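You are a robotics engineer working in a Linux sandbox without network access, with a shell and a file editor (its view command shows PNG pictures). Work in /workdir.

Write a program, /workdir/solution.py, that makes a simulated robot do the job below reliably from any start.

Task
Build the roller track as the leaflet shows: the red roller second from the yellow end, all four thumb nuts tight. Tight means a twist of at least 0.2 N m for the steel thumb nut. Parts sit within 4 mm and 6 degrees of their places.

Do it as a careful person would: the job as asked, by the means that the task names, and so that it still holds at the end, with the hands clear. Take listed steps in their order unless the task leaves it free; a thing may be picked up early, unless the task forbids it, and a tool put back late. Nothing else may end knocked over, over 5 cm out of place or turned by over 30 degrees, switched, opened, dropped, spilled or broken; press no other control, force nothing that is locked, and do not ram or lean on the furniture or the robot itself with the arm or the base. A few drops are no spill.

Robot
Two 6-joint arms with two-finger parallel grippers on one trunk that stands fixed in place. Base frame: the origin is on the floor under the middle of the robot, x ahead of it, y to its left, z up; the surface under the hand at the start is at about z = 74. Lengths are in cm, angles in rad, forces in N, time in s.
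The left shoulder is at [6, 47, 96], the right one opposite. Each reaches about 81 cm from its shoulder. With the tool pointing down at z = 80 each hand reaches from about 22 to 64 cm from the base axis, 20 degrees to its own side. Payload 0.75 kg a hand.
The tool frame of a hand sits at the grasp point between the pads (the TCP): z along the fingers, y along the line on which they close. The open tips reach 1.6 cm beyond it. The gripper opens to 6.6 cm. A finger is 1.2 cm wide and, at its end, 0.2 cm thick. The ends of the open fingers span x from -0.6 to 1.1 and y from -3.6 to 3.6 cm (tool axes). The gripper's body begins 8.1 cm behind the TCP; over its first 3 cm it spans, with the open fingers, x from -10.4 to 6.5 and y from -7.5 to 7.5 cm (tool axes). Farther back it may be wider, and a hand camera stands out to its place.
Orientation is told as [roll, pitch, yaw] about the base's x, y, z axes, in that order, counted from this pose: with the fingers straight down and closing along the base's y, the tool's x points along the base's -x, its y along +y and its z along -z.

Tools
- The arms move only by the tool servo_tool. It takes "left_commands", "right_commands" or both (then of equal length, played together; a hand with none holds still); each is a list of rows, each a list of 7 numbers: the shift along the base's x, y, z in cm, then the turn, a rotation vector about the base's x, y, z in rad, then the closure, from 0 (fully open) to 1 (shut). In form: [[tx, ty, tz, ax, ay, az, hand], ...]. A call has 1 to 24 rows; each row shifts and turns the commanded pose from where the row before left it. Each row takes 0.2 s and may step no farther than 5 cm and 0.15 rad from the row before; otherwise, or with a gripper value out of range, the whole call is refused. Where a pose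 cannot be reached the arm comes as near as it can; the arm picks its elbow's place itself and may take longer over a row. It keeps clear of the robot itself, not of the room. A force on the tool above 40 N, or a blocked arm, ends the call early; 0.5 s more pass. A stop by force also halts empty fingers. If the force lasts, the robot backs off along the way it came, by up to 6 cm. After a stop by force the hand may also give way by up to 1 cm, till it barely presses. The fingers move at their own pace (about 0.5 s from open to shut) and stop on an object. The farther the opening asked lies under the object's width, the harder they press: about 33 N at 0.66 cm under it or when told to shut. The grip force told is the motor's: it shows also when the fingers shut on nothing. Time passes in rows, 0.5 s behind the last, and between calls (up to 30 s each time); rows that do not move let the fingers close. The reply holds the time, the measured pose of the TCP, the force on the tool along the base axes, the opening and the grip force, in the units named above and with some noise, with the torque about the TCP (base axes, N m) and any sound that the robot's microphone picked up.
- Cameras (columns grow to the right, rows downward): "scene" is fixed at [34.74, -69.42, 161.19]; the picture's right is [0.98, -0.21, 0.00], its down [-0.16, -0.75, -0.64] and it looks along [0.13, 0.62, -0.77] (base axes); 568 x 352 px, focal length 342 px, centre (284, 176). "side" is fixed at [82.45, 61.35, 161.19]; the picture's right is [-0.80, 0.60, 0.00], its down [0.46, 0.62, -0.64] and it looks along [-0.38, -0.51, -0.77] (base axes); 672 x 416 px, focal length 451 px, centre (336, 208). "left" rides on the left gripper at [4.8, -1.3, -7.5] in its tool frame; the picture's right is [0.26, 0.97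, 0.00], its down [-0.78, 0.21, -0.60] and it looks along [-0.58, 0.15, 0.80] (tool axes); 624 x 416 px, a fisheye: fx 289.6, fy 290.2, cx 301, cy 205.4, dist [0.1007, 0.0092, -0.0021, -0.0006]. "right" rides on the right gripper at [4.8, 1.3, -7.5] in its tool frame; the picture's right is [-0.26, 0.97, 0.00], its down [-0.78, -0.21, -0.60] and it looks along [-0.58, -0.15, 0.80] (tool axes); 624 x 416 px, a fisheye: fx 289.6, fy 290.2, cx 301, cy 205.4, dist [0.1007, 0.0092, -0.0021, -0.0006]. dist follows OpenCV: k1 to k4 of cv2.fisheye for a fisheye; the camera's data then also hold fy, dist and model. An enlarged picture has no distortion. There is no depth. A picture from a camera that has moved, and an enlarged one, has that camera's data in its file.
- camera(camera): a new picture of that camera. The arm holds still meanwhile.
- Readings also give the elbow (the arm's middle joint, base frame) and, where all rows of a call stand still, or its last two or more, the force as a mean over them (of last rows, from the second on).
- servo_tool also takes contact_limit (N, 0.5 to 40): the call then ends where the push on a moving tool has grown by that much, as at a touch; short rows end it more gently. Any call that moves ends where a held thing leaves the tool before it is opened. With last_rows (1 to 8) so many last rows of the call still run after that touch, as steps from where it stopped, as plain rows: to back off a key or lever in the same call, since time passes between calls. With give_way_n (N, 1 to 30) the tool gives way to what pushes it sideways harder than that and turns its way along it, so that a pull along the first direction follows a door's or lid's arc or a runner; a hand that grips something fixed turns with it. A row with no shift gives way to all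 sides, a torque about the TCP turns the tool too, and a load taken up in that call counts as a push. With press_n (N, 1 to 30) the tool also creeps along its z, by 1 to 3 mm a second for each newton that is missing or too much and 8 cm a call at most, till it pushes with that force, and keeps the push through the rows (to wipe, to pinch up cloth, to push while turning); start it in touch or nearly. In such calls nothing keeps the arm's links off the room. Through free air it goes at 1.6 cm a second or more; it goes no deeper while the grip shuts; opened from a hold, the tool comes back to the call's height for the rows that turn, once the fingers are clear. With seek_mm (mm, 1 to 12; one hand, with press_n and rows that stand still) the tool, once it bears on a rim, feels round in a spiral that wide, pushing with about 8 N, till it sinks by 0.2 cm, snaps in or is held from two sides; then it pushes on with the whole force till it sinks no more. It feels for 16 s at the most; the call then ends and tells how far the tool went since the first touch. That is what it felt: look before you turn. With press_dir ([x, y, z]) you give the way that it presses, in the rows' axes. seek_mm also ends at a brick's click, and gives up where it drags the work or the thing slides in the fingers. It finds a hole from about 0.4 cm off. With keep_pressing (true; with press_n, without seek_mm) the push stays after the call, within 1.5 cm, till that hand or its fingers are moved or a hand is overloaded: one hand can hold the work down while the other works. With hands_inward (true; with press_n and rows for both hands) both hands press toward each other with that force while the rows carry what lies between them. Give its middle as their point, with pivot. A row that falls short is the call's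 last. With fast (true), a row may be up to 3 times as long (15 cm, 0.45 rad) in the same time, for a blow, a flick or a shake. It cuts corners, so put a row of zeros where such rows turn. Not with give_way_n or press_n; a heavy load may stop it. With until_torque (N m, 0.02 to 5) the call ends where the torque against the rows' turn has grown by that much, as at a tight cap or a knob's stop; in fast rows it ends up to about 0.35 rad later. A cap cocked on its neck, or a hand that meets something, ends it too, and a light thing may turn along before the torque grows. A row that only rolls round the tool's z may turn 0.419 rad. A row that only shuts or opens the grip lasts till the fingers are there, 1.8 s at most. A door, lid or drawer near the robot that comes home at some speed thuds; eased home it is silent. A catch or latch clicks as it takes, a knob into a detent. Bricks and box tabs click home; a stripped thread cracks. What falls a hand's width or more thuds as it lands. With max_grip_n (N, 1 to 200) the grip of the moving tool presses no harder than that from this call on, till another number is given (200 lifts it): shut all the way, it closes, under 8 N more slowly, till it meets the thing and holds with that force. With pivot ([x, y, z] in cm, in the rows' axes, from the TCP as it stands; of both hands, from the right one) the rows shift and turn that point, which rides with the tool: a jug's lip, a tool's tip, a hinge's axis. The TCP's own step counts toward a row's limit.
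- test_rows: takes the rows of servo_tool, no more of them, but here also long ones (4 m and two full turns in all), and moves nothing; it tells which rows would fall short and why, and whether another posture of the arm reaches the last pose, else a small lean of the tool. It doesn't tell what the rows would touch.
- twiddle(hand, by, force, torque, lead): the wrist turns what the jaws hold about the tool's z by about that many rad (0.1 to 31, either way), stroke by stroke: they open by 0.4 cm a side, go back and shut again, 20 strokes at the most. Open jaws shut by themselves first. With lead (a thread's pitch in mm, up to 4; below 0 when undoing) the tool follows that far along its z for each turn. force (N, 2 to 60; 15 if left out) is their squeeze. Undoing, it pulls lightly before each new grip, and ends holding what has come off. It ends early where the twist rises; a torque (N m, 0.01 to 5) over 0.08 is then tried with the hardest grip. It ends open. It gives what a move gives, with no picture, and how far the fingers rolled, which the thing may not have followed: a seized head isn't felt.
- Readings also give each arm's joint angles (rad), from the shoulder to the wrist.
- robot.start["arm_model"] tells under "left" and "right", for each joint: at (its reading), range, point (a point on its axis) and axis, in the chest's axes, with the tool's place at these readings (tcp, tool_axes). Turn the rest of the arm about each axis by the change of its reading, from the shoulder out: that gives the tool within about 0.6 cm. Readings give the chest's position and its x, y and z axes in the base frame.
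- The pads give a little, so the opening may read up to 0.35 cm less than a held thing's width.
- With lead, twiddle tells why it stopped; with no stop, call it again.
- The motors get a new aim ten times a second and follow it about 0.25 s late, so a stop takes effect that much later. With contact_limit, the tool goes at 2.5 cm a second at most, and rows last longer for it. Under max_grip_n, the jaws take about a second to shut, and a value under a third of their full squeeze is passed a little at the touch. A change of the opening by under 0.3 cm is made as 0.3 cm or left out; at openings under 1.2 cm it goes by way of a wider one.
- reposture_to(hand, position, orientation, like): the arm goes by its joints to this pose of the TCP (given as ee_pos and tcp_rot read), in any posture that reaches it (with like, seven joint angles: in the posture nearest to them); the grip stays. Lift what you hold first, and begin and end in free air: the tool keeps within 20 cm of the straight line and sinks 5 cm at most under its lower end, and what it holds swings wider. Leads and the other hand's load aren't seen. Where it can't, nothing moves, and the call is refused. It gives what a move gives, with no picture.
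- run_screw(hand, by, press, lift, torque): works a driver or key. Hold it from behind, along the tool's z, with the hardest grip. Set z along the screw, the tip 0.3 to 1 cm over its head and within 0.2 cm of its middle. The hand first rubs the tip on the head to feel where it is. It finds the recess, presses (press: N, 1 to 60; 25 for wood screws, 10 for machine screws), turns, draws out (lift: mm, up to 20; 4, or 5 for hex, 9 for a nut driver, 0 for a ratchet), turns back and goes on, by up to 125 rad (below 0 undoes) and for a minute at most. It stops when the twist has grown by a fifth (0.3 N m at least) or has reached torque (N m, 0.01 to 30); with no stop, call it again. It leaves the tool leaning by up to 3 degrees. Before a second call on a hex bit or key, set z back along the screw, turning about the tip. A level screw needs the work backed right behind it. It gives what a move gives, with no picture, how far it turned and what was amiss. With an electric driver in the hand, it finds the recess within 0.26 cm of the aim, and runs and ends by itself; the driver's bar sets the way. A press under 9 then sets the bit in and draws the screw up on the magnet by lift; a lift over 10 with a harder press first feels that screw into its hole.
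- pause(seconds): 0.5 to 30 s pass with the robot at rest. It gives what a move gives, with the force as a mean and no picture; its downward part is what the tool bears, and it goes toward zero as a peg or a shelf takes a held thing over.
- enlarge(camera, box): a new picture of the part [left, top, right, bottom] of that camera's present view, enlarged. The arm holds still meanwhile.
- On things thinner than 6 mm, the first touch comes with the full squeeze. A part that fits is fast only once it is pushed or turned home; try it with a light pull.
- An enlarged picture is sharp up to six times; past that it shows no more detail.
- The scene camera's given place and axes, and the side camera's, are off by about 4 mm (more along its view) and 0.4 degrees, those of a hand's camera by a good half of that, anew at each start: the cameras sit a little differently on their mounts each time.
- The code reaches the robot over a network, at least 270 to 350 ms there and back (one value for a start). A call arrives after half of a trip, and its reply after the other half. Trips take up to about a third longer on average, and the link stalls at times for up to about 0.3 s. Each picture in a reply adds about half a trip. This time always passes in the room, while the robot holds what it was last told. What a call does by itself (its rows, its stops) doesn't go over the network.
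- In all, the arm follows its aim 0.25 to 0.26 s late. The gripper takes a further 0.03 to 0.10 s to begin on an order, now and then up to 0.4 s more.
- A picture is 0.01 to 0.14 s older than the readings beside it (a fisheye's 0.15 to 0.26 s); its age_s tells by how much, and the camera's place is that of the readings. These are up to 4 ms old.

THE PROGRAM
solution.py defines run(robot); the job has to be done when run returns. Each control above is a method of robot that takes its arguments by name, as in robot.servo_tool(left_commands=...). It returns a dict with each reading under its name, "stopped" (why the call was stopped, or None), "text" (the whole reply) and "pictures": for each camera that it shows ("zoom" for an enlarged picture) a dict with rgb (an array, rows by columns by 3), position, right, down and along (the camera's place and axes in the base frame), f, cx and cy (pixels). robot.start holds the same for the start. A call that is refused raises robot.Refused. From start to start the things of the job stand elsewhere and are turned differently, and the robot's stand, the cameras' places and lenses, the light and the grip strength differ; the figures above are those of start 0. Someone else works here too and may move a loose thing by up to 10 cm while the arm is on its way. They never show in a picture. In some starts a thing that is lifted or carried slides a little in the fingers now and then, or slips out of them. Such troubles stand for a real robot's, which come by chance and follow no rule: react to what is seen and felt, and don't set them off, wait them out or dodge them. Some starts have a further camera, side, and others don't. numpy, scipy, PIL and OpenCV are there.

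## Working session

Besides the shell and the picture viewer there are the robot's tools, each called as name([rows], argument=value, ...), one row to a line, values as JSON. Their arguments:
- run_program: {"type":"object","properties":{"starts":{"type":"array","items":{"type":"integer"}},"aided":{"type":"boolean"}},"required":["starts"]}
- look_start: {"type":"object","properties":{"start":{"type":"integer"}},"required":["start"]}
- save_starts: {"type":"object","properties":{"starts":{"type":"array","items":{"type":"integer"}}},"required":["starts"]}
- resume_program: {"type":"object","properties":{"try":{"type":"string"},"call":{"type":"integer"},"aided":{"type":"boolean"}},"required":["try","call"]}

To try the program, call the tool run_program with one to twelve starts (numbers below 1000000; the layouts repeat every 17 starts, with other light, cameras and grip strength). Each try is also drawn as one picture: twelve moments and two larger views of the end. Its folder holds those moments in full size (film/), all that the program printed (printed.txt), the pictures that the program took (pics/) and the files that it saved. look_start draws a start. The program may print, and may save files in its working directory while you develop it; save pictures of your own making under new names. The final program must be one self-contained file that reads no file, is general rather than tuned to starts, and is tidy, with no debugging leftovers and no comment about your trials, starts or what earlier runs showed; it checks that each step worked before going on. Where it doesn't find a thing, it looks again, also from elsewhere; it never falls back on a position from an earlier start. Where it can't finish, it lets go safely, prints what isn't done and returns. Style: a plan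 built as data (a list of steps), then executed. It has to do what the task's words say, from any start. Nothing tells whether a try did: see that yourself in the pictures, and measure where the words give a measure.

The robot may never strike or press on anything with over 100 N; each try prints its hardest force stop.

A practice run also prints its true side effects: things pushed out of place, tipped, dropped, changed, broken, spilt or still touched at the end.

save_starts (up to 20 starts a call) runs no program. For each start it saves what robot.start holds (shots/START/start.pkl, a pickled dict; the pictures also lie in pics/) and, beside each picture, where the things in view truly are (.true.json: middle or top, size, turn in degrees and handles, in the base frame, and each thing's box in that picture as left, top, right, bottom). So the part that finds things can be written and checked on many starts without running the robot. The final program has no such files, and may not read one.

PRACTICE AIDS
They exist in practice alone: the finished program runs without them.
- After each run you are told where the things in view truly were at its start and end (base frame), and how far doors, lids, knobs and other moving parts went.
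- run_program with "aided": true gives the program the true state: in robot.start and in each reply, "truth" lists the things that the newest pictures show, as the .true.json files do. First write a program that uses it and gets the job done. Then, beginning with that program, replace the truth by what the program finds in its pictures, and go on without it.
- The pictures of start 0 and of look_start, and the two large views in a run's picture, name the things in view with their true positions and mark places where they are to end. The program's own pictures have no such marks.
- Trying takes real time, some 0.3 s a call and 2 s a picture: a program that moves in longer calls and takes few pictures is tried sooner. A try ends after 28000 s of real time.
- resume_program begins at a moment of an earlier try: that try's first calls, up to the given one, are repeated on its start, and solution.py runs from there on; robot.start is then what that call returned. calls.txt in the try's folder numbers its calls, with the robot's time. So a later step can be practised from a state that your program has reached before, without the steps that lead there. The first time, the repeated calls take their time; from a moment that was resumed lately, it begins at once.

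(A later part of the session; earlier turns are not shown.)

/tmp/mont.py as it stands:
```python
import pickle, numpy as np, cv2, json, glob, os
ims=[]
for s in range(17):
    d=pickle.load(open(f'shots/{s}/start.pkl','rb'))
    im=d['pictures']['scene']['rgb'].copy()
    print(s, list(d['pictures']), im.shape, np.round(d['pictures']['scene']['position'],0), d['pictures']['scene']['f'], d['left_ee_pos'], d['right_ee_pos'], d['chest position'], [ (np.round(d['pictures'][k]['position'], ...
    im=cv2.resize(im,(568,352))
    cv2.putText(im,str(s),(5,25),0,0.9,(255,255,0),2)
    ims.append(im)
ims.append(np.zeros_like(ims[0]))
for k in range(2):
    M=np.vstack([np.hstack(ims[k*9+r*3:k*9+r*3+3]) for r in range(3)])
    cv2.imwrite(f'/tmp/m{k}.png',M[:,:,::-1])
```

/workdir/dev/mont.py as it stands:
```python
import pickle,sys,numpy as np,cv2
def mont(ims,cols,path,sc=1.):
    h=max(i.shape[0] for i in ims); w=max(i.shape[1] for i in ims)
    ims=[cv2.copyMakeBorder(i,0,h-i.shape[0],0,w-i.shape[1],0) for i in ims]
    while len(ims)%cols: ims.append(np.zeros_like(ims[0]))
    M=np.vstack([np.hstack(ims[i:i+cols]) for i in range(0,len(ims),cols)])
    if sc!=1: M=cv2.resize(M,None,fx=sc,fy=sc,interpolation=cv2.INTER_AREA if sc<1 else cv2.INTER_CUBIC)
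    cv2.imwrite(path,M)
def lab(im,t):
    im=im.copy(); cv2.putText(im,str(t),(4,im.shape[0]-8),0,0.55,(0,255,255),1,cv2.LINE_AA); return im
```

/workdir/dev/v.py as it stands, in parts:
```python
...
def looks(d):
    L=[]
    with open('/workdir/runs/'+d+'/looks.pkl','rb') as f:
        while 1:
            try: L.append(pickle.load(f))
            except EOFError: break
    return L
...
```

```bash
cd /workdir/runs; for s in 307 314 ; do echo == $s; awk '/STEP mount thumb nut/{f=1} f' 021_start$s/report.txt | grep -vE "candidate|  part |  frame |stroke|straddle" | cut -c1-200 | head -75; done
```

```text
== 307
 756 1276.0 STEP mount thumb nut 1
 756 1276.0 TAKE thumb nut left 0.00 [43.6 25.4 74.7] to [30.1 10.  82.3] mounting
 759 1284.6   holes 1.00
 764 1291.2    opening 2.34 30.9 [ 0.6  0.1 -1.2]
 765 1291.2   held thumb nut q 0.75 n 48 [-0.7  0.1 -1.2 -0.5  3.6  0.1] [0.2 0.  1.1]
 765 1291.2    carry 15 [77.6 77.6 79.6 81.6 83.2 83.2 83.2 83.2 83.3 84.5 85.6 85.7 85.7 85.7 85.7]
 767 1296.7   held thumb nut q 0.77 n 47 [ 0.8 -0.2  0.6  0.6 26.8 -0.2] [ 0.3 -0.   1.2]
 769 1299.2   held thumb nut q 0.92 n 49 [ 0.6 -0.3 -1.3  0.7 32.3 -0.4] [ 0.4 -0.   1. ]
 770 1301.1    insert thumb nut -0.2 0.2 0.46 [ 0.5 -1.1] [ 1.5 24.7  0.  -3.6  6.3  0.1]
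 771 1306.2    insert thumb nut -0.2 0.28 0.48 [ 0.3 -0.9] [-1.2 -6.8  6.6 -1.9  1.   5. ]
 772 1311.3    insert thumb nut -0.2 0.35 0.47 [-0.2 -0.3] [-0.3 -7.1  7.1 -0.9  1.   1.3]
 773 1316.4    insert thumb nut -0.2 0.42 0.46 [ 0.  -0.4] [ 2.  -7.7  7.9 -2.3  1.7  7.9]
 774 1321.4    insert thumb nut -0.2 None 0.44 [-0.3 -0. ] [ 1.5 -9.5  9.8 -2.3 -1.4 14.5]
 777 1323.5   held thumb nut q 0.78 n 49 [ 0.9  0.1 -1.   0.3 32.6 -0. ] [ 0.5 -0.   0.9]
 777 1323.5    pressed 0.41 0.063
 777 1323.5    carry 5 [85.7 85.7 85.7 85.7 85.7]
 779 1327.5   held thumb nut q 0.90 n 49 [ 0.  -0.2  0.5  0.3 -0.2 -0.5] [ 0.5 -0.1  1. ]
 781 1330.2   held thumb nut q 0.86 n 49 [-0.3  0.1  0.5 -0.4 -4.9  0.3] [ 0.5 -0.   1. ]
 782 1332.1    insert thumb nut -0.2 0.2 0.75 [ 2.2 -4. ] [-2.6 28.6 11.5  2.3 -0.6 -1. ]
 783 1337.3    insert thumb nut -0.2 0.28 0.42 [-0.3 -0.5] [ 2.1 -6.4 10.8 -3.1  0.   4.8]
 786 1339.4   held thumb nut q 0.74 n 57 [ -1.7  -0.2  -1.4   4.7 317.3  -1.5] [ 0.6 -0.1  0.7]
 786 1339.4    pressed 0.54 0.298
 786 1339.4    carry 5 [85.7 85.7 85.7 85.7 85.7]
 788 1343.1   held thumb nut q 0.75 n 57 [ 0.3 -0.1 -0.5 -0.1 -4.9 -0. ] [ 0.6 -0.1  0.6]
 791 1347.2   held thumb nut q 0.79 n 58 [-0.   0.   0.2 -0.1 42.1  0.2] [ 0.6 -0.1  0.6]
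 792 1349.0    insert thumb nut -0.2 0.2 0.81 [ 3.6 -4.2] [ 2.7 28.1  8.3  6.2 11.1 -1.3]
 793 1354.1    insert thumb nut -0.2 0.28 0.48 [-0.5 -0.3] [ -0.1  -7.1  11.7  10.9  -1.9 -12.2]
 794 1359.2    insert thumb nut -0.2 0.35 0.48 [-0.6  0.1] [-0.6 -5.3  7.6  6.8  3.4 -9.7]
 795 1364.2    insert thumb nut -0.2 0.42 0.48 [-0.4 -0.3] [ 0.7 -5.7  8.6 -7.5  1.4  7.3]
 796 1369.5    insert thumb nut -0.2 None 0.47 [-0.3 -0.5] [-1.3 -6.8 10.4 -3.1 -0.1  4.3]
 796 1369.5 TROUBLE mount thumb nut 1 the thumb nut does not go in
 796 1369.5 STEP free the hands
 796 1369.5    carry 14 [85.9 85.9 85.9 85.9 84.8 84.  83.4 83.4 83.4 83.4 83.  81.  79.  77.8]
 798 1373.8   held thumb nut q 0.93 n 58 [ -2.5   0.2   1.7  -0.7 424.6   1.4] [ 0.6 -0.1  0.5]
 800 1377.9    lay [-0.  -1.  -0.2] [    3.4    13.7    -7.1 -6274.2    -3.7  6278.7]
 801 1379.0    lay [ 1.6 -2.2 -0.4] [    3.1    17.3    -2.4 -6272.5    -6.3  6279.3]
 807 1388.4 NOTE left hand out of reach, approached as far as the arm can: row 3 (row 3: the arm can't take that pose from this posture; short by 1.3 cm and 0.052 rad)
 807 1388.4 STEP find the frame and the parts
 834 1424.2 STEP mount thumb nut 1
 834 1424.2 TAKE thumb nut left 0.00 [44.3 24.7 74.7] to [30.1 10.  82.3] mounting
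 836 1432.2   holes 1.00
 841 1438.8    opening 2.30 31.1 [-0.8  1.4 -1.7]
 842 1438.8   held thumb nut q 0.85 n 46 [ 0.2 -0.  -0.9 -0.4  6.3 -0. ] [0.1 0.  1.1]
 842 1438.8    carry 15 [77.6 78.7 80.7 82.7 83.2 83.2 83.2 83.3 83.3 84.6 85.7 85.7 85.7 85.7 85.7]
 844 1444.2   held thumb nut q 0.74 n 47 [ 0.4  0.  -0.6  0.1 14.6  0. ] [0.1 0.  1. ]
 846 1446.6   held thumb nut q 0.89 n 47 [ 0.6 -0.3 -1.1  0.1 15.1 -0.1] [ 0.2 -0.   0.9]
 847 1448.4    insert thumb nut -0.2 0.2 0.42 [0.  0.8] [-1.6 21.9  4.5  4.5 -9.7 -8.3]
 850 1450.6   held thumb nut q 0.77 n 47 [ 0.6 -0.2 -1.4 -0.1 18.7 -0.1] [ 0.3 -0.   0.8]
 850 1450.6    pressed 0.45 0.042
 850 1450.6    carry 6 [85.7 85.7 85.7 85.7 85.7 85.7]
 852 1454.5   held thumb nut q 0.80 n 46 [ 0.3 -0.1 -0.4 -0.2  9.3 -0. ] [ 0.3 -0.1  0.7]
 855 1458.0   held thumb nut q 0.83 n 47 [-0.2  0.   0.1 -0.3 15.5  0.1] [ 0.3 -0.   0.7]
 856 1459.9    insert thumb nut -0.2 0.2 0.41 [ 1.3 -1.8] [ 2.3 24.1  4.1  2.6  4.2 -2.6]
 859 1462.2   held thumb nut q 0.48 n 42 [ -5.7  -0.6  -1.5   0.3 -33.8  -0.8] [-0.3 -0.1  0.6]
 859 1462.2    pressed 0.74 0.024
 859 1462.2    carry 6 [85.7 85.7 85.7 85.7 85.7 85.7]
 861 1466.0   held thumb nut q 0.37 n 49 [10.  -0.   4.2  0.1 29.8  0.5] [ 0.7 -0.1  1. ]
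 861 1466.0 TROUBLE mount thumb nut 1 the thumb nut is not seen in the hand
 861 1466.0 STEP free the hands
 861 1466.0    carry 15 [85.7 85.7 85.7 85.7 85.2 84.6 83.2 83.2 83.2 83.2 83.2 82.1 80.1 78.1 77.6]
 863 1471.3   held thumb nut q 0.50 n 50 [  1.2   0.3  -0.6  -0.8 236.7  -0.8] [-0.  -0.1  0.6]
 865 1474.9    lay [ 3.4 -1.6  5.8] [-1.9 28.7 -5.3  5.9 -1.6 -3.2]
 866 1476.4    lay [ 4.6 -2.   6. ] [-0.5 33.  -4.   1.3 -1.3  0.8]
 872 1486.9 STEP find the frame and the parts
 899 1521.5 STEP mount thumb nut 1
 899 1521.5 TAKE thumb nut left 0.00 [44.6 24.8 74.7] to [30.1 10.  82.3] mounting
 901 1528.5   holes 1.00
 905 1534.1    opening 2.34 31.0 [ 0.4 -0.1 -2.9]
 906 1534.1   held thumb nut q 0.72 n 47 [ 0.2 -0.1 -0.6  0.2  9.9 -0.1] [ 0.3 -0.   1. ]
 906 1534.1    carry 15 [77.6 79.2 81.2 83.2 83.2 83.2 83.2 83.2 83.2 84.6 85.2 85.7 85.7 85.7 85.7]
 908 1539.5   held thumb nut q 0.85 n 48 [ 0.7 -0.  -1.3  0.1 29.9 -0. ] [ 0.4 -0.   0.9]
 911 1543.0   held thumb nut q 0.92 n 48 [ 0.6 -0.2 -0.8 -0.   8.  -0.2] [ 0.4 -0.   0.8]
 912 1544.9    insert thumb nut -0.2 0.2 0.45 [-0.3  0.5] [  2.6  21.6   7.3  -4.6 -14.5   1.1]
 913 1550.0    insert thumb nut -0.2 0.28 0.43 [-0.2  0.3] [ -2.1  -6.6   6.9  -3.5 -15.7   9.1]
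 916 1552.3   held thumb nut q 0.85 n 47 [ 0.5 -0.1 -0.9  0.3 44.9 -0.2] [ 0.5 -0.   0.7]
== 314
 499  786.9 STEP mount thumb nut 1
 499  786.9 TAKE thumb nut left 0.00 [28.5 31.8 74.7] to [24.7  9.9 82.3] mounting
 502  794.3   holes 1.00
 507  800.5    opening 2.34 26.8 [-0.4 -0.   1.3]
 508  800.5   held thumb nut q 0.80 n 51 [ 1.4 -0.5 -4.   1.  73.8 -0.7] [ 0.4 -0.   1.1]
 508  800.5    carry 17 [77.6 77.6 77.6 77.6 77.6 77.6 79.2 81.2 83.2 84.6 84.6 84.6 85.7 85.7 85.7 85.7 85.7]
 510  806.1   held thumb nut q 0.82 n 50 [  0.4  -0.1  -0.4  -0.  -15.8  -0.1] [ 0.4 -0.1  1. ]
 512  808.4   held thumb nut q 0.92 n 51 [-0.2  0.1  0.   0.3 16.5  0. ] [ 0.4 -0.   1. ]
 513  810.1    insert thumb nut -0.2 0.2 0.82 [ 1.4 -3.1] [-1.2 31.5  9.8 -0.2 -5.2  1.4]
 514  815.1    insert thumb nut -0.2 0.28 0.62 [ 0.  -0.2] [ 3.4  2.4  3.2 -0.4  6.4 10.9]
 515  820.2    insert thumb nut -0.2 0.35 0.63 [ 0.1 -0.2] [ 1.3  0.7  6.4 -1.1  2.7  5. ]
 516  825.2    insert thumb nut -0.2 0.42 0.63 [ 0.2 -0.3] [ 1.  -1.8 10.8  0.  -2.4  3.7]
 517  830.2    insert thumb nut -0.2 None 0.38 [-0.4  0.9] [ 3.3 -8.5 12.4 -6.1 -6.1 15. ]
 520  832.2   held thumb nut q 0.85 n 52 [ 0.1  0.2 -1.1  0.4 26.2  0.2] [ 0.5 -0.   0.9]
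 520  832.2    pressed 0.33 0.042
 524  837.0    seated thumb nut 0.19 0.000
 524  837.0 STEP tighten thumb nut 1
 565  956.1 NOTE stopped in row 4 (left hand): the torque grew by the amount asked; the commanded pose is now the measured one
 581  979.6    snug [0.0, 0.02, 0.15, 0.18, 0.26, 0.32, 0.36] 27.0 2.34
 585  983.6    seated thumb nut 0.16 0.000
 585  983.6 STEP mount thumb nut 2
 585  983.6 TAKE thumb nut left 0.00 [37.5 30.1 74.7] to [42.   9.9 82.3] mounting
 587  987.7   holes 1.00
 593  995.3    opening 2.34 27.1 [ 0.7 -1.2 -0.6]
 594  995.3   held thumb nut q 0.78 n 51 [ 0.1  0.3 -0.4 -0.4  7.1  0.4] [0.3 0.  1.2]
 594  995.3    carry 29 [77.8 77.8 77.8 77.8 77.8 77.8 77.8 79.  79.  79.  78.  77.8 77.8 77.8 77.8 77.8 77.8 77.8 77.8 78.  80.  82.  84.  85.6 85.9 85.9 85.9 85.9 85.9]
 597 1004.2   held thumb nut q 0.77 n 52 [ 0.6 -0.2 -1.2  0.1 31.  -0.3] [0.4 0.  1.1]
 603 1010.7   held thumb nut q 0.72 n 53 [ 0.3 -0.2 -0.8  0.2 20.1 -0.4] [ 0.5 -0.   1. ]
 604 1012.4    insert thumb nut -0.2 0.2 0.92 [ 1.2 -0.5] [ 2.8 31.4  3.6 -2.2 -5.2  4. ]
 605 1017.4    insert thumb nut -0.2 0.28 0.5 [0.1 1.1] [-0.4 -6.2  6.4  7.2 -7.1  7.4]
 606 1022.4    insert thumb nut -0.2 0.35 0.48 [0.2 0.9] [ 1.7 -3.5  0.9  4.5 -2.5  4. ]
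 607 1027.4    insert thumb nut -0.2 0.42 0.47 [0.4 0.7] [ 3.8 -4.8  2.6  2.7 -5.5  8.7]
 608 1032.5    insert thumb nut -0.2 None 0.44 [0.4 0.5] [ 4.3 -3.2 -1.1  4.5 -0.8  6.7]
 608 1032.5    carry 5 [85.7 85.7 85.7 85.7 85.7]
 610 1035.5   held thumb nut q 0.80 n 54 [ 0.8 -0.2 -1.   0.7 31.3 -0.5] [ 0.6 -0.   0.9]
 613 1038.8   held thumb nut q 0.89 n 54 [ 0.3 -0.1 -0.6  0.4 13.3 -0.4] [ 0.6 -0.   0.8]
 614 1040.5    insert thumb nut -0.2 0.2 0.93 [ 1.4 -0.4] [ -0.1  30.4   7.4   1.9 -10.3  -1.6]
 615 1045.6    insert thumb nut -0.2 0.28 0.94 [ 1.6 -0.8] [ 1.3  2.8  6.6 -5.4 -0.7  4. ]
 616 1050.6    insert thumb nut -0.2 0.35 0.56 [-0.9  1.9] [ 1.1 -5.4  8.5 -0.2 -8.6 -0.1]
 617 1055.6    insert thumb nut -0.2 0.42 0.57 [-0.3  1.8] [  2.8  -6.9  12.    2.2 -20.9   4.1]
 618 1060.6    insert thumb nut -0.2 None 0.55 [-0.5  1.9] [  5.5  -0.9  -0.3  -2.  -13.2   5.7]
 618 1060.6    carry 6 [85.7 85.7 85.7 85.7 85.7 85.7]
 620 1063.9   held thumb nut q 0.83 n 59 [  0.   -0.2  -1.5   0.2 191.2  -1.2] [ 0.8 -0.1  0.6]
 623 1067.7   held thumb nut q 0.80 n 59 [ 0.1 -0.  -0.1  0.3 -8.9 -0.4] [ 0.8 -0.1  0.6]
 624 1069.4    insert thumb nut -0.2 0.2 1.08 [ 1.5 -2.5] [-3.  35.3  4.   0.8 -1.  -5.5]
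 625 1074.5    insert thumb nut -0.2 0.28 1.05 [ 0.8 -1.1] [-0.3  6.6  4.  -3.   8.2  6.7]
 626 1079.6    insert thumb nut -0.2 0.35 1.03 [0.8 0.3] [ 1.9  3.4  9.6 -4.8  1.5 -1.5]
 627 1084.6    insert thumb nut -0.2 0.42 0.64 [-1.8  3.3] [ 4.2  1.9 -0.9 -5.7  3.   4.2]
 628 1089.6    insert thumb nut -0.2 None 0.56 [-1.   2.5] [  5.2   0.2   1.6  -3.3 -10.4  11. ]
 628 1089.6 TROUBLE mount thumb nut 2 the thumb nut does not go in
 628 1089.6 STEP free the hands
 628 1089.6    carry 14 [85.8 85.8 85.8 85.8 84.7 84.7 84.7 84.6 82.6 80.6 78.6 77.7 77.7 77.7]
 630 1093.8   held thumb nut q 0.81 n 62 [ -1.1   0.3   1.1   3.3 146.8  -0.3] [ 0.8 -0.   0.5]
 631 1095.8 NOTE left hand out of reach, approached as far as the arm can: row 3 (row 3: the arm can't take that pose from this posture; short by 0.7 cm and 0.017 rad)
 632 1096.8 NOTE left hand out of reach, approached as far as the arm can: row 1 (row 1: the arm can't take that pose from this posture; short by 1.8 cm and 0.07 rad)
 632 1096.8    lay [-2.2  5.3  6.2] [   -2.2    48.3    19.3  2368.9    51.5 -2374. ]
 633 1097.8 NOTE left hand out of reach, approached as far as the arm can: row 1 (row 1: the arm can't take that pose from this posture; short by 2.4 cm and 0.105 rad)
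 633 1097.8    lay [-2.3  5.3  6.1] [   -1.8    55.7    18.1  2367.7    58.5 -2377.2]
 634 1098.9 NOTE left hand out of reach, approached as far as the arm can: row 1 (row 1: the arm can't take that pose from this posture; short by 2.0 cm and 0.07 rad)
 639 1107.9 STEP find the frame and the parts
 642 1111.7 NOTE left hand out of reach, approached as far as the arm can: row 4 (row 4: joint 4, 6 at its end (1 is at the shoulder); short by 0.7 cm and 0.07 rad)
 644 1113.6 NOTE left hand out of reach, approached as far as the arm can: row 3 (row 3: joint 4 at its end (1 is at the shoulder); short by 1.0 cm and 0.052 rad)
 648 1117.7 NOTE left hand out of reach, approached as far as the arm can: row 3 (row 3: joint 4, 6 at its end (1 is at the shoulder); short by 3.4 cm and 0.035 rad)
 650 1119.2 NOTE left hand out of reach, approached as far as the arm can: row 1 (row 1: joint 4, 6 at its end (1 is at the shoulder); short by 1.8 cm and 0.017 rad)
 652 1120.9 NOTE left hand out of reach, approached as far as the arm can: row 2 (row 2: joint 4, 6 at its end (1 is at the shoulder); short by 2.6 cm and 0.035 rad)
 654 1122.8 NOTE left hand out of reach, approached as far as the arm can: row 3 (row 3: joint 4, 6 at its end (1 is at the shoulder); short by 3.2 cm and 0.07 rad)
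 666 1137.0 STEP mount thumb nut 2
 666 1137.0 TAKE thumb nut left 0.00 [36.1 30.7 74.7] to [41.7 10.2 82.3] mounting
 669 1147.2 NOTE left hand out of reach, approached as far as the arm can: row 10 (row 10: joint 4 at its end (1 is at the shoulder); short by 0.3 cm and 0.07 rad)
 674 1154.7 NOTE left hand out of reach, approached as far as the arm can: row 5 (row 5: joint 2 at its end (1 is at the shoulder); short by 1.8 cm and 0.052 rad)
 675 1156.0 NOTE left hand out of reach, approached as far as the arm can: row 2 (row 2: joint 2 at its end (1 is at the shoulder); short by 0.4 cm and 0.07 rad)
 677 1157.9 NOTE left hand out of reach, approached as far as the arm can: row 3 (row 3: joint 2 at its end (1 is at the shoulder); short by 0.9 cm and 0.035 rad)
 678 1159.7 NOTE left hand out of reach, approached as far as the arm can: row 5 (row 5: joint 4 at its end (1 is at the shoulder); short by 0.5 cm and 0.087 rad)
 679 1159.7   examine thumb nut ['-0.40', '0.00', '0.00', '0.00']
 679 1159.7 TROUBLE mount thumb nut 2 the thumb nut is not where it was
```

```bash
cd /workdir/runs; grep -h "held thumb nut" 021_*/report.txt | awk '{print $7}' | sort | awk '{a[int($1*10)]++} END{for(k in a) print k, a[k]}' | sort -n; echo; grep -h "held thumb nut" 017_*/report.txt | awk '{print $7}' | sort | awk '{a[int($1*10)]++} END{for(k in a) print k, a[k]}' | sort -n; grep -B1 "TROUBLE.*not seen in the hand" 021_*/report.txt | grep held | cut -c1-150
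```

```text
1 2
2 7
3 8
4 5
5 14
6 77
7 149
8 100
9 15

4 1
5 1
6 1
7 19
8 50
9 12
10 3
021_start307/report.txt- 188  333.6   held thumb nut q 0.16 n 51 [-2.6  0.6 -1.4 -0.5 -1.1  0.9] [0.1 0.1 0.8]
021_start307/report.txt- 241  427.7   held thumb nut q 0.10 n 51 [ -5.7   0.4  -2.9  -0.3 -12.    0.6] [-0.2  0.1  1.1]
021_start307/report.txt- 292  518.5   held thumb nut q 0.39 n 51 [ 0.3 -0.1 -0.4 -0.2  4.1 -0. ] [0.1 0.  1. ]
021_start307/report.txt- 385  677.0   held thumb nut q 0.37 n 52 [ 0.1  0.1 -0.  -0.   6.8  0.1] [0.2 0.  1.1]
021_start307/report.txt- 861 1466.0   held thumb nut q 0.37 n 49 [10.  -0.   4.2  0.1 29.8  0.5] [ 0.7 -0.1  1. ]
021_start309/report.txt- 624 1052.3   held thumb nut q 0.25 n 56 [ 1.9  0.3  2.  -0.3 32.9  1. ] [0.8 0.1 0.5]
021_start309/report.txt- 627 1060.2   held thumb nut q 0.20 n 56 [-3.5  0.4 -0.6 -0.5  3.2  1.6] [0.3 0.2 0.3]
021_start311/report.txt- 694 1246.6   held thumb nut q 0.38 n 58 [-3.3 -0.1 -1.8  0.1  1.2 -0.3] [-0.1  0.   0.2]
021_start311/report.txt- 696 1251.2   held thumb nut q 0.22 n 59 [  1.4   0.1   0.2  -0.1 -10.    0.3] [0.4 0.1 0.4]
021_start312/report.txt- 189  333.6   held thumb nut q 0.43 n 53 [ 0.1 -0.2 -0.1 -0.6 -3.5  0. ] [-0.   0.   1.1]
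021_start313/report.txt- 597  991.5   held thumb nut q 0.35 n 54 [-4.3  0.5 -1.3 -0.5 17.2  0.3] [-0.2 -0.   0.9]
021_start313/report.txt- 599  996.8   held thumb nut q 0.31 n 55 [-5.1 -0.2 -2.1  0.  -5.2 -0.2] [-0.3 -0.1  0.8]
021_start313/report.txt- 974 1781.7   held thumb nut q 0.35 n 46 [ -4.1  -0.4  -2.9  -0.1 -17.2   0.6] [-0.1  0.   0.2]
021_start313/report.txt- 976 1786.6   held thumb nut q 0.40 n 45 [-4.9 -0.2 -2.4 -0.1 -6.1  0.4] [-0.2  0.   0.2]
021_start316/report.txt- 537  927.9   held thumb nut q 0.23 n 61 [-2.6  0.  -2.2  0.4 16.3 -0.5] [ 0.3 -0.   0.3]
021_start316/report.txt- 539  933.8   held thumb nut q 0.23 n 61 [-0.4 -0.2 -0.  -0.2 -9.4 -0.1] [ 0.5 -0.1  0.5]
021_start316/report.txt- 877 1680.5   held thumb nut q 0.22 n 60 [ 1.3 -0.2  1.   0.3 30.8 -0.9] [0.6 0.  0.5]
021_start316/report.txt- 880 1689.8   held thumb nut q 0.45 n 56 [ -2.7   0.1  -0.3   2.1 278.1  -3.1] [0.2 0.1 0.2]
021_start317/report.txt- 847 1530.3   held thumb nut q 0.30 n 53 [-3.2  0.4 -0.5 -0.1  9.9  0.3] [0.  0.1 0.4]
021_start317/report.txt- 849 1535.0   held thumb nut q 0.26 n 62 [  10.5   -0.9   -0.2   -0.  -102.5   -0.6] [ 1.3 -0.   0.5]
```

```bash
cd /workdir/dev; grep -A14 "def nut_shape" old/src2/b_shapes.py; cat q1.py; python v.py 021_start307:188,241,292,385,765,769,777,786+021_start314:594,610,620,630+021_start309:624,627+021_start313:597,974 4 1.6 "(190,100,440,300)"
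```

```text
def nut_shape():
    shape = Shape()
    shape.ring(0.71 * Z, Z, 1.17, "rim", ANY, count=48)
    shape.ring(0.71 * Z, Z, 0.3, "hole", LIGHT, count=24)
    shape.rod(-0.4 * Z, 0.5 * Z, 1.19)
    shape.boxes.append(((-0.8, -0.8, -0.71), (0.8, 0.8, 0.71)))
    return shape


@dataclass(eq=False)
class Kind:
    """A sort of part. Its origin is in its middle, and the fingers close along its y."""
    name: str
    size: tuple
    shape: Shape
# true vs believed offset of the held part from its seat, at each look while held above the frame
from ld import *
from v import looks
import sys
NAMES={'guide rail':RAIL,'end stop':END_STOP,'entry block':ENTRY_BLOCK,'brake roller':RED_ROLLER,'plain roller':PLAIN_ROLLER,'steel thumb nut':NUT}
KN={k.name:k for k in LEAFLET}; SEATS=[s for k,ss in LEAFLET.items() for s in ss]
def rows(d):
  L=looks(d); F=None
  for m in L:
    T=m['truth']
    if not T: continue
    for t in T:
        if t['name']=='track frame': F=flat(*t['centre'][:2],np.radians(t['yaw']))
    for i,(n,pl,held,mo) in enumerate(m['parts']):
        if held is not None and m['fits']:
            bel=m['camera']@m['fits'][0][1]; seat=m['frame']@SEATS[i]
            if np.linalg.norm((bel-seat)[:2,3])>1.5: continue
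            c=[t for t in T if NAMES.get(t['name']) is KN[n]]
            if not c: continue
            t=min(c,key=lambda t:np.linalg.norm(np.array(t['centre'])-bel[:3,3]))
            Ft=flat(*F[:2,3],heading(m['frame']))
            yield m['call'],n,m['hand'],(bel-seat)[:3,3]*10,(np.array(t['centre'])-(Ft@SEATS[i])[:3,3])*10,t['yaw'],t['tilt'],np.degrees(heading(bel)),np.degrees(heading(m['frame']))
if __name__=='__main__':
  np.set_printoptions(precision=1)
  for r in rows(sys.argv[1]):
    if len(sys.argv)<3 or sys.argv[2] in r[1]: print(*r[:7],'%.1f %.1f'%r[7:])
```

View /tmp/v.png

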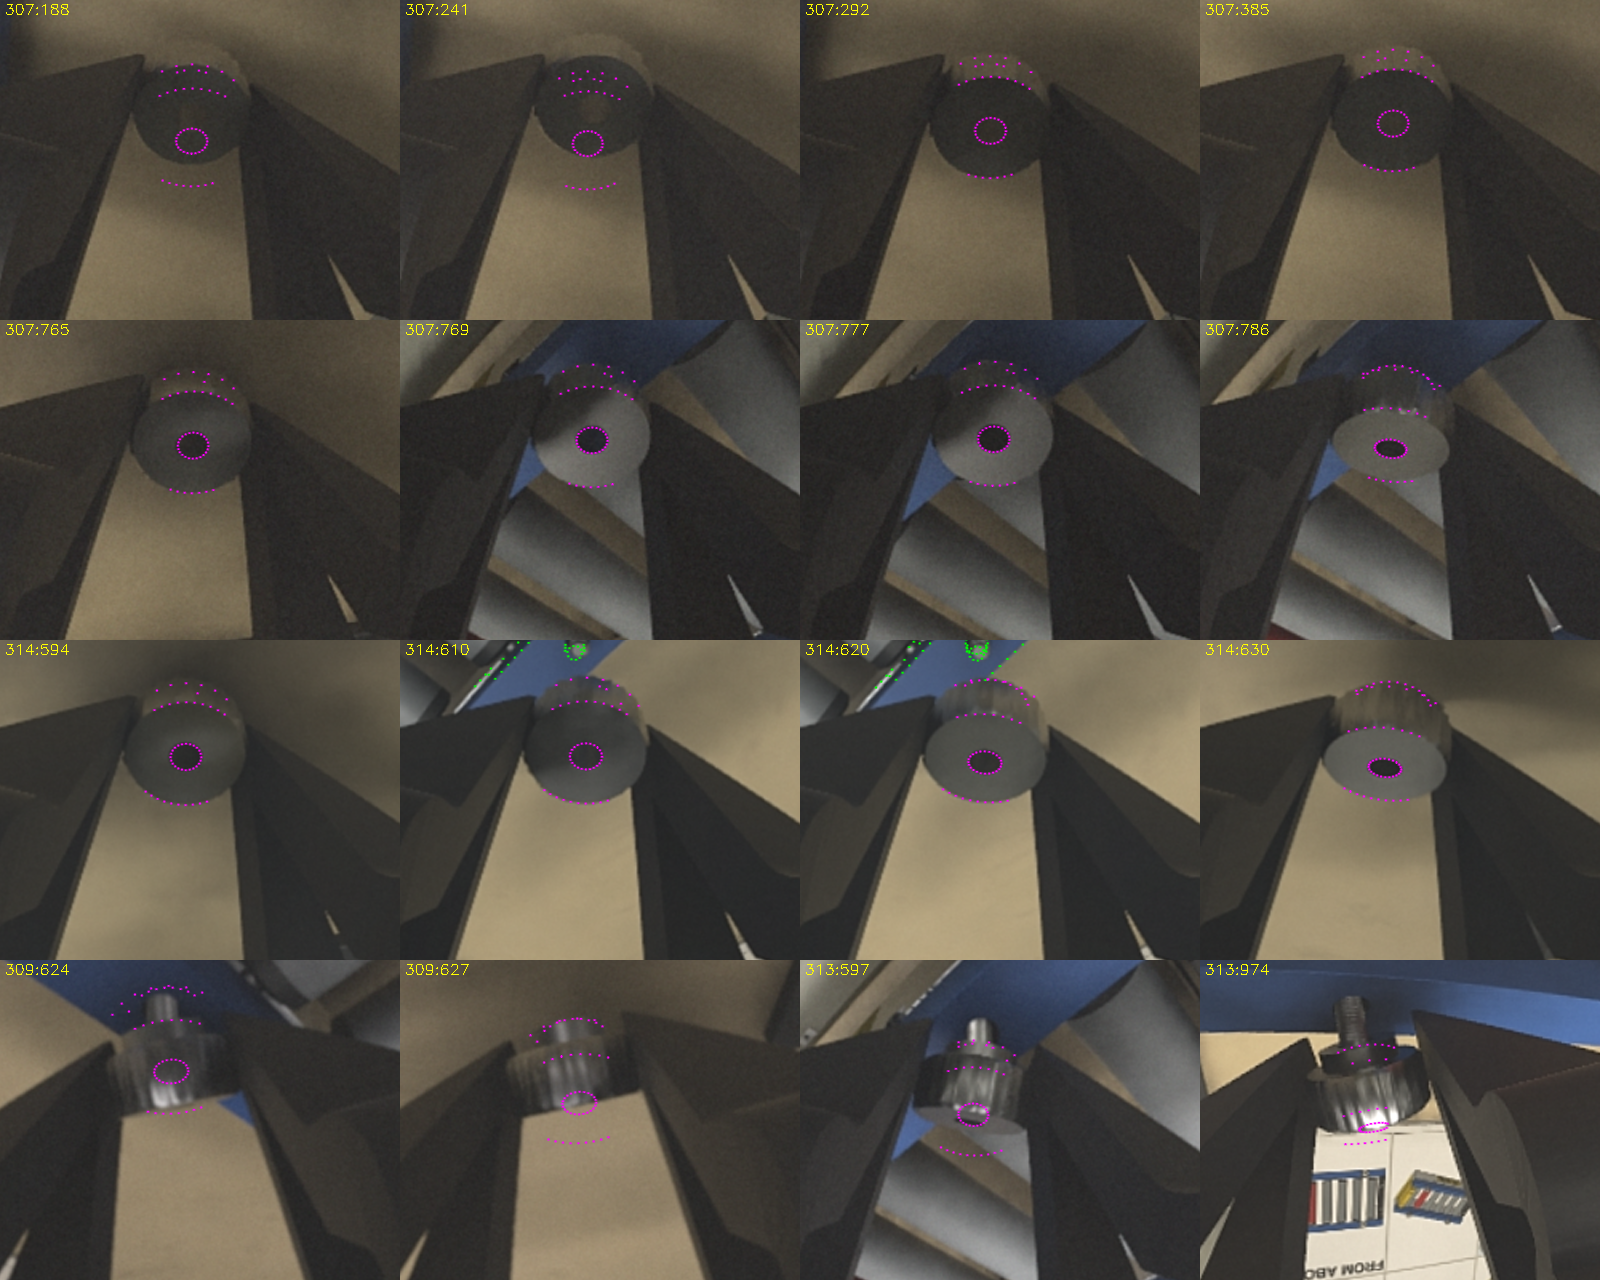

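```bash
cd /workdir/runs; awk '/STEP mount thumb nut/{f=1} f' 021_start318/report.txt | grep -vE "candidate|  part |  frame |straddle|insert|held" | cut -c1-170 | head -60; grep snug 021_start318/report.txt | cut -c1-150
```

```text
 490  813.6 STEP mount thumb nut 1
 490  813.6 TAKE thumb nut left 0.00 [31.7 34.4 74.7] to [25.2 10.1 82.3] mounting
 492  818.4   holes 1.00
 496  824.3    opening 2.34 33.2 [ 0.5 -0.6 -0.9]
 497  824.3    carry 19 [77.7 77.7 77.7 78.7 79.  79.  79.  79.  79.6 81.6 83.3 83.5 84.5 84.7 85.1 85.8 85.8 85.8 85.8]
 506  855.1    carry 5 [85.8 85.8 85.8 85.8 85.8]
 516  884.6    carry 5 [85.9 85.9 85.8 85.8 85.7]
 526  901.5    pressed 0.41 0.023
 526  901.5 TROUBLE mount thumb nut 1 the thumb nut does not go in
 526  901.5 STEP free the hands
 526  901.5    carry 43 [85.9 85.9 85.9 85.9 85.9 85.9 85.7 84.8 84.8 84.8 84.8 84.8 84.8 84.3 83.4 83.3 83.3 83.3 83.3 82.7 82.  81.3 81.  80.3 80.3 80.3 80.3 80.2 80.2 
 77.8 77.8 77.8 77.8]
 527  908.0 NOTE left hand out of reach, approached as far as the arm can: row 24 (row 24: joint 6 at its end (1 is at the shoulder); short by 0.7 cm and 0.105 rad)
 528  909.1 NOTE left hand out of reach, approached as far as the arm can: row 1 (row 1: joint 6 at its end (1 is at the shoulder); short by 0.4 cm and 0.07 rad)
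 530  911.0 NOTE left hand out of reach, approached as far as the arm can: row 2 (row 2: joint 6 at its end (1 is at the shoulder); short by 0.4 cm and 0.07 rad)
 531  912.0 NOTE left hand out of reach, approached as far as the arm can: row 1 (row 1: joint 6 at its end (1 is at the shoulder); short by 0.7 cm and 0.087 rad)
 532  913.3 NOTE left hand out of reach, approached as far as the arm can: row 2 (row 2: joint 6 at its end (1 is at the shoulder); short by 0.6 cm and 0.105 rad)
 533  914.4 NOTE left hand out of reach, approached as far as the arm can: row 1 (row 1: joint 6 at its end (1 is at the shoulder); short by 1.9 cm and 0.087 rad)
 533  914.4    lay [ -22.7 -125.4   50. ] [-447.5 -278.6 1121.8 3129.  -924.3 6159.5]
 534  915.5 NOTE left hand out of reach, approached as far as the arm can: row 1 (row 1: joint 6 at its end (1 is at the shoulder); short by 2.6 cm and 0.122 rad)
 535  916.5 NOTE left hand out of reach, approached as far as the arm can: row 1 (row 1: joint 6 at its end (1 is at the shoulder); short by 0.9 cm and 0.087 rad)
 536  917.6 NOTE left hand out of reach, approached as far as the arm can: row 1 (row 1: joint 6 at its end (1 is at the shoulder); short by 1.9 cm and 0.105 rad)
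 536  917.6    lay [ -27.4 -126.9   48. ] [-458.5 -246.7 1072.9 3127.  -870.4 6158.7]
 536  917.6 TROUBLE free the hands something is in the way of the thumb nut
 536  917.6 STEP free the hands
 538  919.9 NOTE left hand out of reach, approached as far as the arm can: row 1 (row 1: joint 6 at its end (1 is at the shoulder); short by 2.6 cm and 0.122 rad)
 539  922.8 NOTE stops so far: 1, the hardest at 40 N | stopped in row 10 (left hand): the force on the tool passed its limit at 40 N (the readings are from after the sto
 539  922.8 TROUBLE free the hands a move was stopped: stopped in row 10 (left hand): the force on the tool passed its limit at 40 N (the readings are from after the stop
 539  922.8 STEP find the frame and the parts
 540  923.9 NOTE stops so far: 1, the hardest at 40 N
 541  925.0 NOTE stops so far: 1, the hardest at 40 N
 542  930.6 NOTE stops so far: 1, the hardest at 40 N
 543  933.8 NOTE stops so far: 1, the hardest at 40 N
 545  936.0 NOTE stops so far: 1, the hardest at 40 N
 547  938.3 NOTE stops so far: 1, the hardest at 40 N
 549  941.5 NOTE stops so far: 1, the hardest at 40 N
 551  943.7 NOTE stops so far: 1, the hardest at 40 N
 553  945.9 NOTE stops so far: 1, the hardest at 40 N
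 555  949.2 NOTE stops so far: 1, the hardest at 40 N
 556  952.3 NOTE stops so far: 1, the hardest at 40 N
 558  954.5 NOTE stops so far: 1, the hardest at 40 N
 560  956.7 NOTE stops so far: 1, the hardest at 40 N
 562  959.9 NOTE stops so far: 1, the hardest at 40 N
 564  962.1 NOTE stops so far: 1, the hardest at 40 N
 566  964.4 NOTE stops so far: 1, the hardest at 40 N
 567  964.4 STEP mount thumb nut 1
 567  964.4 TAKE thumb nut left 0.02 [34.  26.8 74.7] to [25.2 10.4 82.3] mounting
 568  971.9 NOTE stops so far: 1, the hardest at 40 N
 569  971.9   holes 0.88
 570  973.9 NOTE stops so far: 1, the hardest at 40 N
 571  974.9 NOTE stops so far: 1, the hardest at 40 N
 572  976.4 NOTE stops so far: 1, the hardest at 40 N
 573  977.6 NOTE stops so far: 1, the hardest at 40 N
 573  977.6    opening 2.39 32.6 [-1.   0.4 -1.9]
 574  977.6    carry 15 [79.  79.  79.  79.6 81.6 83.1 83.1 83.2 84.5 84.5 85.6 85.6 85.7 85.7 85.7]
 575  983.6 NOTE stops so far: 1, the hardest at 40 N
 577  986.1 NOTE stops so far: 1, the hardest at 40 N
 579  988.0 NOTE stops so far: 1, the hardest at 40 N
 580  989.1 NOTE stops so far: 1, the hardest at 40 N
 581  990.2 NOTE stops so far: 1, the hardest at 40 N
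 644 1167.6    snug [0.0, -0.04, -0.03, -0.05, 0.03, -0.08, 0.02, -0.05, -0.02, -0.09, -0.01, -0.04, 0.03] 32.9 2.34
 696 1327.5    snug [0.0, -0.03, -0.06, -0.04, -0.03, -0.07, -0.04, -0.06, -0.1, 0.01, -0.08, -0.05, -0.04] 33.4 2.39
 743 1479.7    snug [0.0, -0.04, -0.07, -0.04, -0.06, -0.05, -0.07, -0.08, -0.01, -0.02, 0.0, -0.03, -0.05] 32.7 2.34
 792 1632.2    snug [0.0, -0.01, -0.06, -0.04, -0.07, -0.05, -0.06, 0.02, -0.02, 0.01, -0.08, 0.01, -0.02] 32.8 2.34
 879 1854.4    snug [0.0, 0.04, -0.01, -0.02, -0.04, -0.04, -0.04, 0.01, 0.04, 0.0, -0.02, -0.01, -0.06] 33.0 2.39
 927 2009.7    snug [0.0, 0.0, 0.0, 0.01, 0.04, -0.01, 0.05, 0.0, -0.02, 0.0, 0.0, 0.01, -0.02] 33.1 2.34
 979 2174.7    snug [0.0, 0.0, 0.02, 0.02, -0.01, 0.02, 0.01, 0.01, -0.04, -0.05, 0.0, -0.01, -0.01] 33.4 2.37
1025 2333.0    snug [0.0, -0.03, -0.02, -0.06, -0.06, -0.08, -0.02, -0.02, -0.04, -0.05, -0.03, -0.05, -0.07] 33.0 2.39
1108 2548.2    snug [0.0, 0.0, -0.1, 0.01, 0.02, -0.11, 0.02, -0.07, 0.04, 0.04, 0.01, 0.03, 0.01] 33.5 2.39
1159 2706.3    snug [0.0, 0.02, 0.0, -0.01, -0.11, 0.02, -0.02, 0.02, 0.07, 0.04, 0.02, 0.03, 0.03] 33.0 2.37
1208 2870.1    snug [0.0, -0.04, -0.06, -0.04, -0.01, -0.02, -0.06, -0.03, -0.03, -0.02, 0.03, 0.04, -0.04] 33.4 2.39
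1258 3031.4    snug [0.0, -0.06, -0.03, -0.08, -0.01, -0.07, -0.09, -0.01, -0.04, -0.04, -0.07, -0.05, 0.0] 33.2 2.34
1346 3241.3    snug [0.0, 0.03, -0.01, -0.02, 0.04, -0.02, -0.01, 0.02, 0.0, 0.01, -0.01, -0.08, 0.03] 32.9 2.34
1404 3408.3    snug [0.0, -0.04, 0.01, -0.04, -0.03, -0.02, -0.03, -0.05, 0.01, 0.05, -0.08, -0.02, -0.02] 32.7 2.37
1453 3575.0    snug [0.0, -0.03, -0.03, -0.05, 0.0, -0.04, 0.04, -0.08, -0.02, 0.03, -0.08, -0.05, -0.02] 33.2 2.39
1498 3720.2    snug [0.0, 0.05, 0.05, -0.03, -0.03, 0.01, -0.02, 0.01, 0.02, 0.02, -0.04, -0.02, -0.11] 33.5 2.34
1589 3933.6    snug [0.0, 0.0, 0.01, -0.11, -0.02, 0.0, -0.02, 0.03, 0.01, 0.02, -0.01, 0.03, -0.09] 32.9 2.34
1642 4088.8    snug [0.0, 0.02, 0.03, -0.01, -0.1, 0.01, -0.1, 0.03, 0.02, 0.0, 0.02, 0.04, 0.01] 33.2 2.39
1689 4246.0    snug [0.0, 0.01, -0.05, 0.06, 0.03, -0.01, 0.02, 0.04, -0.08, 0.01, 0.04, 0.01, 0.04] 33.2 2.34
1745 4406.6    snug [0.0, 0.02, 0.0, -0.1, -0.04, 0.01, 0.01, 0.02, -0.03, 0.03, -0.06, 0.02, 0.03] 32.5 2.37
```

```bash
cd /workdir/runs; grep -h snug 021_start3{07,09,11,12,13,14,15,16,17}/report.txt | cut -c15-150
```

```text
 snug [0.0, 0.21, 0.27, 0.34] 33.5 2.34
 snug [0.0, 0.11, 0.01, 0.11, 0.19, 0.29, 0.27] 33.3 2.34
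 snug [0.0, 0.14, 0.16, 0.27, 0.21, 0.22, 0.13, 0.03, 0.03, 0.04, 0.1, 0.3, 0.33] 32.5 2.34
 snug [0.0, 0.0, -0.03, 0.1, 0.21, 0.27, 0.28] 33.2 2.34
 snug [0.0, 0.22, 0.19, 0.19, 0.05, 0.12, 0.03, 0.01, 0.29, 0.3] 30.1 2.33
 snug [0.0, 0.04, 0.06, 0.11, 0.1, 0.14, 0.07, 0.04, 0.05, 0.12, 0.22, 0.19, 0.26] 30.1 2.33
 snug [0.0, 0.11, 0.12, 0.31, 0.31] 29.6 2.33
 snug [0.0, -0.03, 0.02, 0.18, 0.24, 0.29, 0.25, 0.18, 0.06, 0.08, 0.12, 0.08, 0.19] 30.0 2.33
 snug [0.0, 0.12, 0.24, 0.23, 0.23, 0.22, 0.17, 0.13, 0.05, 0.03, 0.05, 0.15, 0.23] 29.9 2.33
 snug [0.0, -0.07, 0.09, 0.19, 0.29, 0.29] 30.0 2.37
 snug [0.0, 0.1, 0.26, 0.29, 0.27] 29.6 2.34
 snug [0.0, 0.07, 0.03, 0.15, 0.17, 0.23, 0.24, 0.32, 0.31] 29.8 2.34
 snug [0.0, 0.12, 0.18, 0.21, 0.2, 0.23, 0.12, 0.13, 0.05, 0.06, -0.07, 0.1, 0.14] 24.3 2.34
 snug [0.0, -0.03, -0.03, 0.08, 0.19, 0.22, 0.16, 0.2, 0.14, 0.1, 0.08, 0.07, 0.14] 24.2 2.34
 snug [0.0, 0.0, -0.02, 0.06, 0.22, 0.26, 0.27, 0.22, 0.16, 0.11, 0.0, -0.13, 0.04] 23.6 2.34
 snug [0.0, 0.11, 0.12, 0.04, -0.01, 0.05, 0.1, 0.13, 0.23, 0.22, 0.18, 0.16, 0.12] 24.4 2.39
 snug [0.0, 0.24, 0.2, 0.16, 0.06, 0.08, 0.03, 0.02, 0.17, 0.16, 0.28, 0.12, 0.19] 23.6 2.39
 snug [0.0, 0.15, 0.31, 0.19, 0.18, 0.04, 0.03, 0.09, 0.08, 0.12, 0.15, 0.19, 0.13] 23.7 2.39
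 snug [0.0, 0.11, 0.2, 0.2, 0.12, 0.11, 0.1, 0.11, 0.16, 0.13, 0.25, 0.18, 0.18] 24.4 2.39
 snug [0.0, 0.16, 0.27, 0.05, 0.22, 0.15, 0.13, 0.09, 0.12, 0.2, 0.19, 0.29, 0.23] 24.1 2.39
 snug [0.0, 0.15, 0.06, 0.09, 0.09, -0.04, -0.04, -0.02, 0.07, 0.15, 0.16, 0.2, 0.16] 24.1 2.39
 snug [0.0, 0.17, 0.28, 0.2, 0.16, 0.15, 0.13, 0.09, 0.02, 0.06, 0.17, 0.19, 0.18] 23.4 2.37
 snug [0.0, 0.09, 0.19, 0.28, 0.21, 0.12, 0.11, 0.15, 0.07, 0.0, 0.13, 0.15, 0.27] 23.7 2.34
 snug [0.0, 0.03, 0.17, 0.23, 0.19, 0.2, 0.15, 0.1, 0.06, 0.04, 0.04, 0.13, 0.22] 23.6 2.34
 snug [0.0, 0.02, 0.15, 0.18, 0.26, 0.32, 0.36] 27.0 2.34
 snug [0.0, 0.17, 0.23, 0.2, 0.17, 0.14, 0.18, 0.18, 0.27, 0.31] 27.5 2.36
 snug [0.0, 0.04, 0.04, 0.11, 0.07, 0.21, 0.38, 0.33] 33.2 2.35
 snug [0.0, 0.21, 0.29, 0.21, 0.16, 0.13, 0.04, 0.1, 0.03, 0.09, 0.29, 0.33] 32.7 2.32
 snug [0.0, 0.09, 0.21, 0.21, 0.23, 0.22, 0.29, 0.11, 0.09, 0.04, -0.01, 0.06, 0.21] 32.9 2.32
 snug [0.0, 0.07, 0.06, 0.14, 0.3, 0.28] 32.9 2.32
 snug [0.0, 0.14, 0.22, 0.23, 0.31, 0.23, 0.21, 0.24, 0.16, 0.09, 0.03, 0.08, 0.15] 32.7 2.32
 snug [0.0, 0.08, 0.1, 0.18, 0.23, 0.28, 0.26, 0.23, 0.16, 0.16, 0.13, 0.04, 0.13] 33.3 2.32
 snug [0.0, 0.17, 0.1, 0.05, 0.1, 0.22, 0.32, 0.43] 33.2 2.35
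 snug [0.0, 0.1, 0.12, 0.18, 0.17, 0.22, 0.31, 0.34] 33.7 2.33
 snug [0.0, 0.19, 0.28, 0.26, 0.26, 0.22, 0.22, 0.14, 0.18, 0.26, 0.35, 0.36] 32.3 2.34
 snug [0.0, 0.11, 0.2, 0.24, 0.19, 0.15, 0.06, 0.1, 0.19, 0.25, 0.29, 0.3] 31.5 2.34
```

```bash
cd /workdir/dev; python - <<'P'
from v import looks
for m in looks('021_start318'):
    if 520<m['call']<900 and m['truth']:
        print(m['call'],[(t['centre'],t['yaw'],t['tilt']) for t in m['truth'] if 'nut' in t['name'] and t['centre'][1]>0])
print(m['truth'][0])
P
grep -E "^ 5(69|7|8|9).*(part|seated|pressed|held|insert)" ../runs/021_start318/report.txt | cut -c1-150; grep -h -i -E "sound|crack|thud|click" ../runs/021_*/report.txt | cut -c1-200 | head -20
```

```text
521 [([25.3, 9.7, 83.1], -75.0, 0), ([36.1, 28.3, 74.7], -105.0, 0)]
526 [([25.2, 10.1, 82.3], -75.0, 0), ([36.1, 28.3, 74.7], -105.0, 0)]
529 [([31.6, 22.8, 80.2], 126.0, 5), ([36.1, 28.3, 74.7], -105.0, 0)]
544 [([33.8, 27.0, 74.7], 149.0, 180), ([36.1, 28.3, 74.7], -105.0, 0)]
546 [([33.8, 27.0, 74.7], 149.0, 180), ([36.1, 28.3, 74.7], -105.0, 0)]
548 [([33.8, 27.0, 74.7], 149.0, 180), ([36.1, 28.3, 74.7], -105.0, 0)]
550 [([33.8, 27.0, 74.7], 149.0, 180), ([36.1, 28.3, 74.7], -105.0, 0)]
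552 [([33.8, 27.0, 74.7], 149.0, 180), ([36.1, 28.3, 74.7], -105.0, 0)]
554 [([33.8, 27.0, 74.7], 149.0, 180), ([36.1, 28.3, 74.7], -105.0, 0)]
557 [([33.8, 27.0, 74.7], 149.0, 180), ([36.1, 28.3, 74.7], -105.0, 0)]
559 [([33.8, 27.0, 74.7], 149.0, 180), ([36.1, 28.3, 74.7], -105.0, 0)]
561 [([33.8, 27.0, 74.7], 149.0, 180), ([36.1, 28.3, 74.7], -105.0, 0)]
563 [([33.8, 27.0, 74.7], 149.0, 180), ([36.1, 28.3, 74.7], -105.0, 0)]
565 [([33.8, 27.0, 74.7], 149.0, 180), ([36.1, 28.3, 74.7], -105.0, 0)]
567 [([33.8, 27.0, 74.7], 149.0, 180), ([36.1, 28.3, 74.7], -105.0, 0)]
569 [([33.8, 27.0, 74.7], 149.0, 180), ([36.1, 28.3, 74.7], -105.0, 0)]
574 [([33.8, 27.1, 74.8], 149.0, 180), ([36.1, 28.3, 74.7], -105.0, 0)]
576 [([25.3, 10.4, 87.8], 89.0, 180), ([36.1, 28.3, 74.7], -105.0, 0)]
578 [([25.1, 10.5, 83.1], 88.0, 167), ([36.1, 28.3, 74.7], -105.0, 0)]
582 [([25.2, 10.4, 82.2], 88.0, 167), ([36.1, 28.3, 74.7], -105.0, 0)]
586 [([25.2, 10.4, 81.7], 90.0, 180), ([36.1, 28.3, 74.7], -105.0, 0)]
588 [([25.2, 10.4, 81.7], 90.0, 180), ([36.1, 28.3, 74.7], -105.0, 0)]
801 [([25.2, 10.5, 81.7], 180.0, 180), ([36.1, 28.3, 74.7], -105.0, 0)]
803 [([25.2, 10.5, 81.7], 180.0, 180), ([36.1, 28.3, 74.7], -105.0, 0)]
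805 [([25.2, 10.5, 81.7], 180.0, 180), ([36.1, 28.3, 74.7], -105.0, 0)]
807 [([25.2, 10.5, 81.7], 180.0, 180), ([36.1, 28.3, 74.7], -105.0, 0)]
809 [([25.2, 10.5, 81.7], 180.0, 180), ([36.1, 28.3, 74.7], -105.0, 0)]
811 [([25.2, 10.5, 81.7], 180.0, 180), ([36.1, 28.3, 74.7], -105.0, 0)]
814 [([25.2, 10.5, 81.7], 180.0, 180), ([36.1, 28.3, 74.7], -105.0, 0)]
816 [([25.2, 10.5, 81.7], 180.0, 180), ([36.1, 28.3, 74.7], -105.0, 0)]
818 [([25.2, 10.5, 81.7], 180.0, 180), ([36.1, 28.3, 74.7], -105.0, 0)]
820 [([25.2, 10.5, 81.7], 180.0, 180), ([36.1, 28.3, 74.7], -105.0, 0)]
822 [([25.2, 10.5, 81.7], 180.0, 180), ([36.1, 28.3, 74.7], -105.0, 0)]
824 [([25.2, 10.5, 81.7], 180.0, 180), ([36.1, 28.3, 74.7], -105.0, 0)]
826 [([25.2, 10.5, 81.7], 180.0, 180), ([36.1, 28.3, 74.7], -105.0, 0)]
{'name': 'track frame', 'centre': [33.9, 0.5, 78.0], 'size': [34.0, 19.6, 8.1], 'yaw': -90.0, 'tilt': 0, 'foot_top_z': [74.0, 82.1]}
 569  971.9   part thumb nut q 0.58 n 88 [-1.1  2.1 -0.7  0.6  0.3  0. ]
 574  977.6   held thumb nut q 0.65 n 48 [   2.    -0.1   -2.8   -0.2 -223.8   -0.1] [ 0.  -0.   0.9]
 576  983.6   held thumb nut q 0.56 n 48 [-0.   0.1 -0.1 -0.  -5.4  0.1] [ 0.  -0.   0.9]
 578  986.1   held thumb nut q 0.56 n 48 [-0.  -0.  -0.1  0.1  2.7  0.1] [ 0.  -0.   0.9]
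 579  988.0    insert thumb nut -0.2 0.2 0.19 [ 0.9 -1. ] [-0.4 18.9  6.   0.6 -0.6  4.8]
 582  990.2   held thumb nut q 0.60 n 48 [ 0.1 -0.  -0.2 -0.  -0.9 -0. ] [ 0.  -0.   0.8]
 582  990.2    pressed 0.16 0.003
 586  995.1   part thumb nut q 0.42 n 86 [-0.4 -1.1 -0.4 -0.1 -0.7  0. ]
 586  995.1    seated thumb nut 0.13 0.001
  49   98.5 NOTE heard: thud
```

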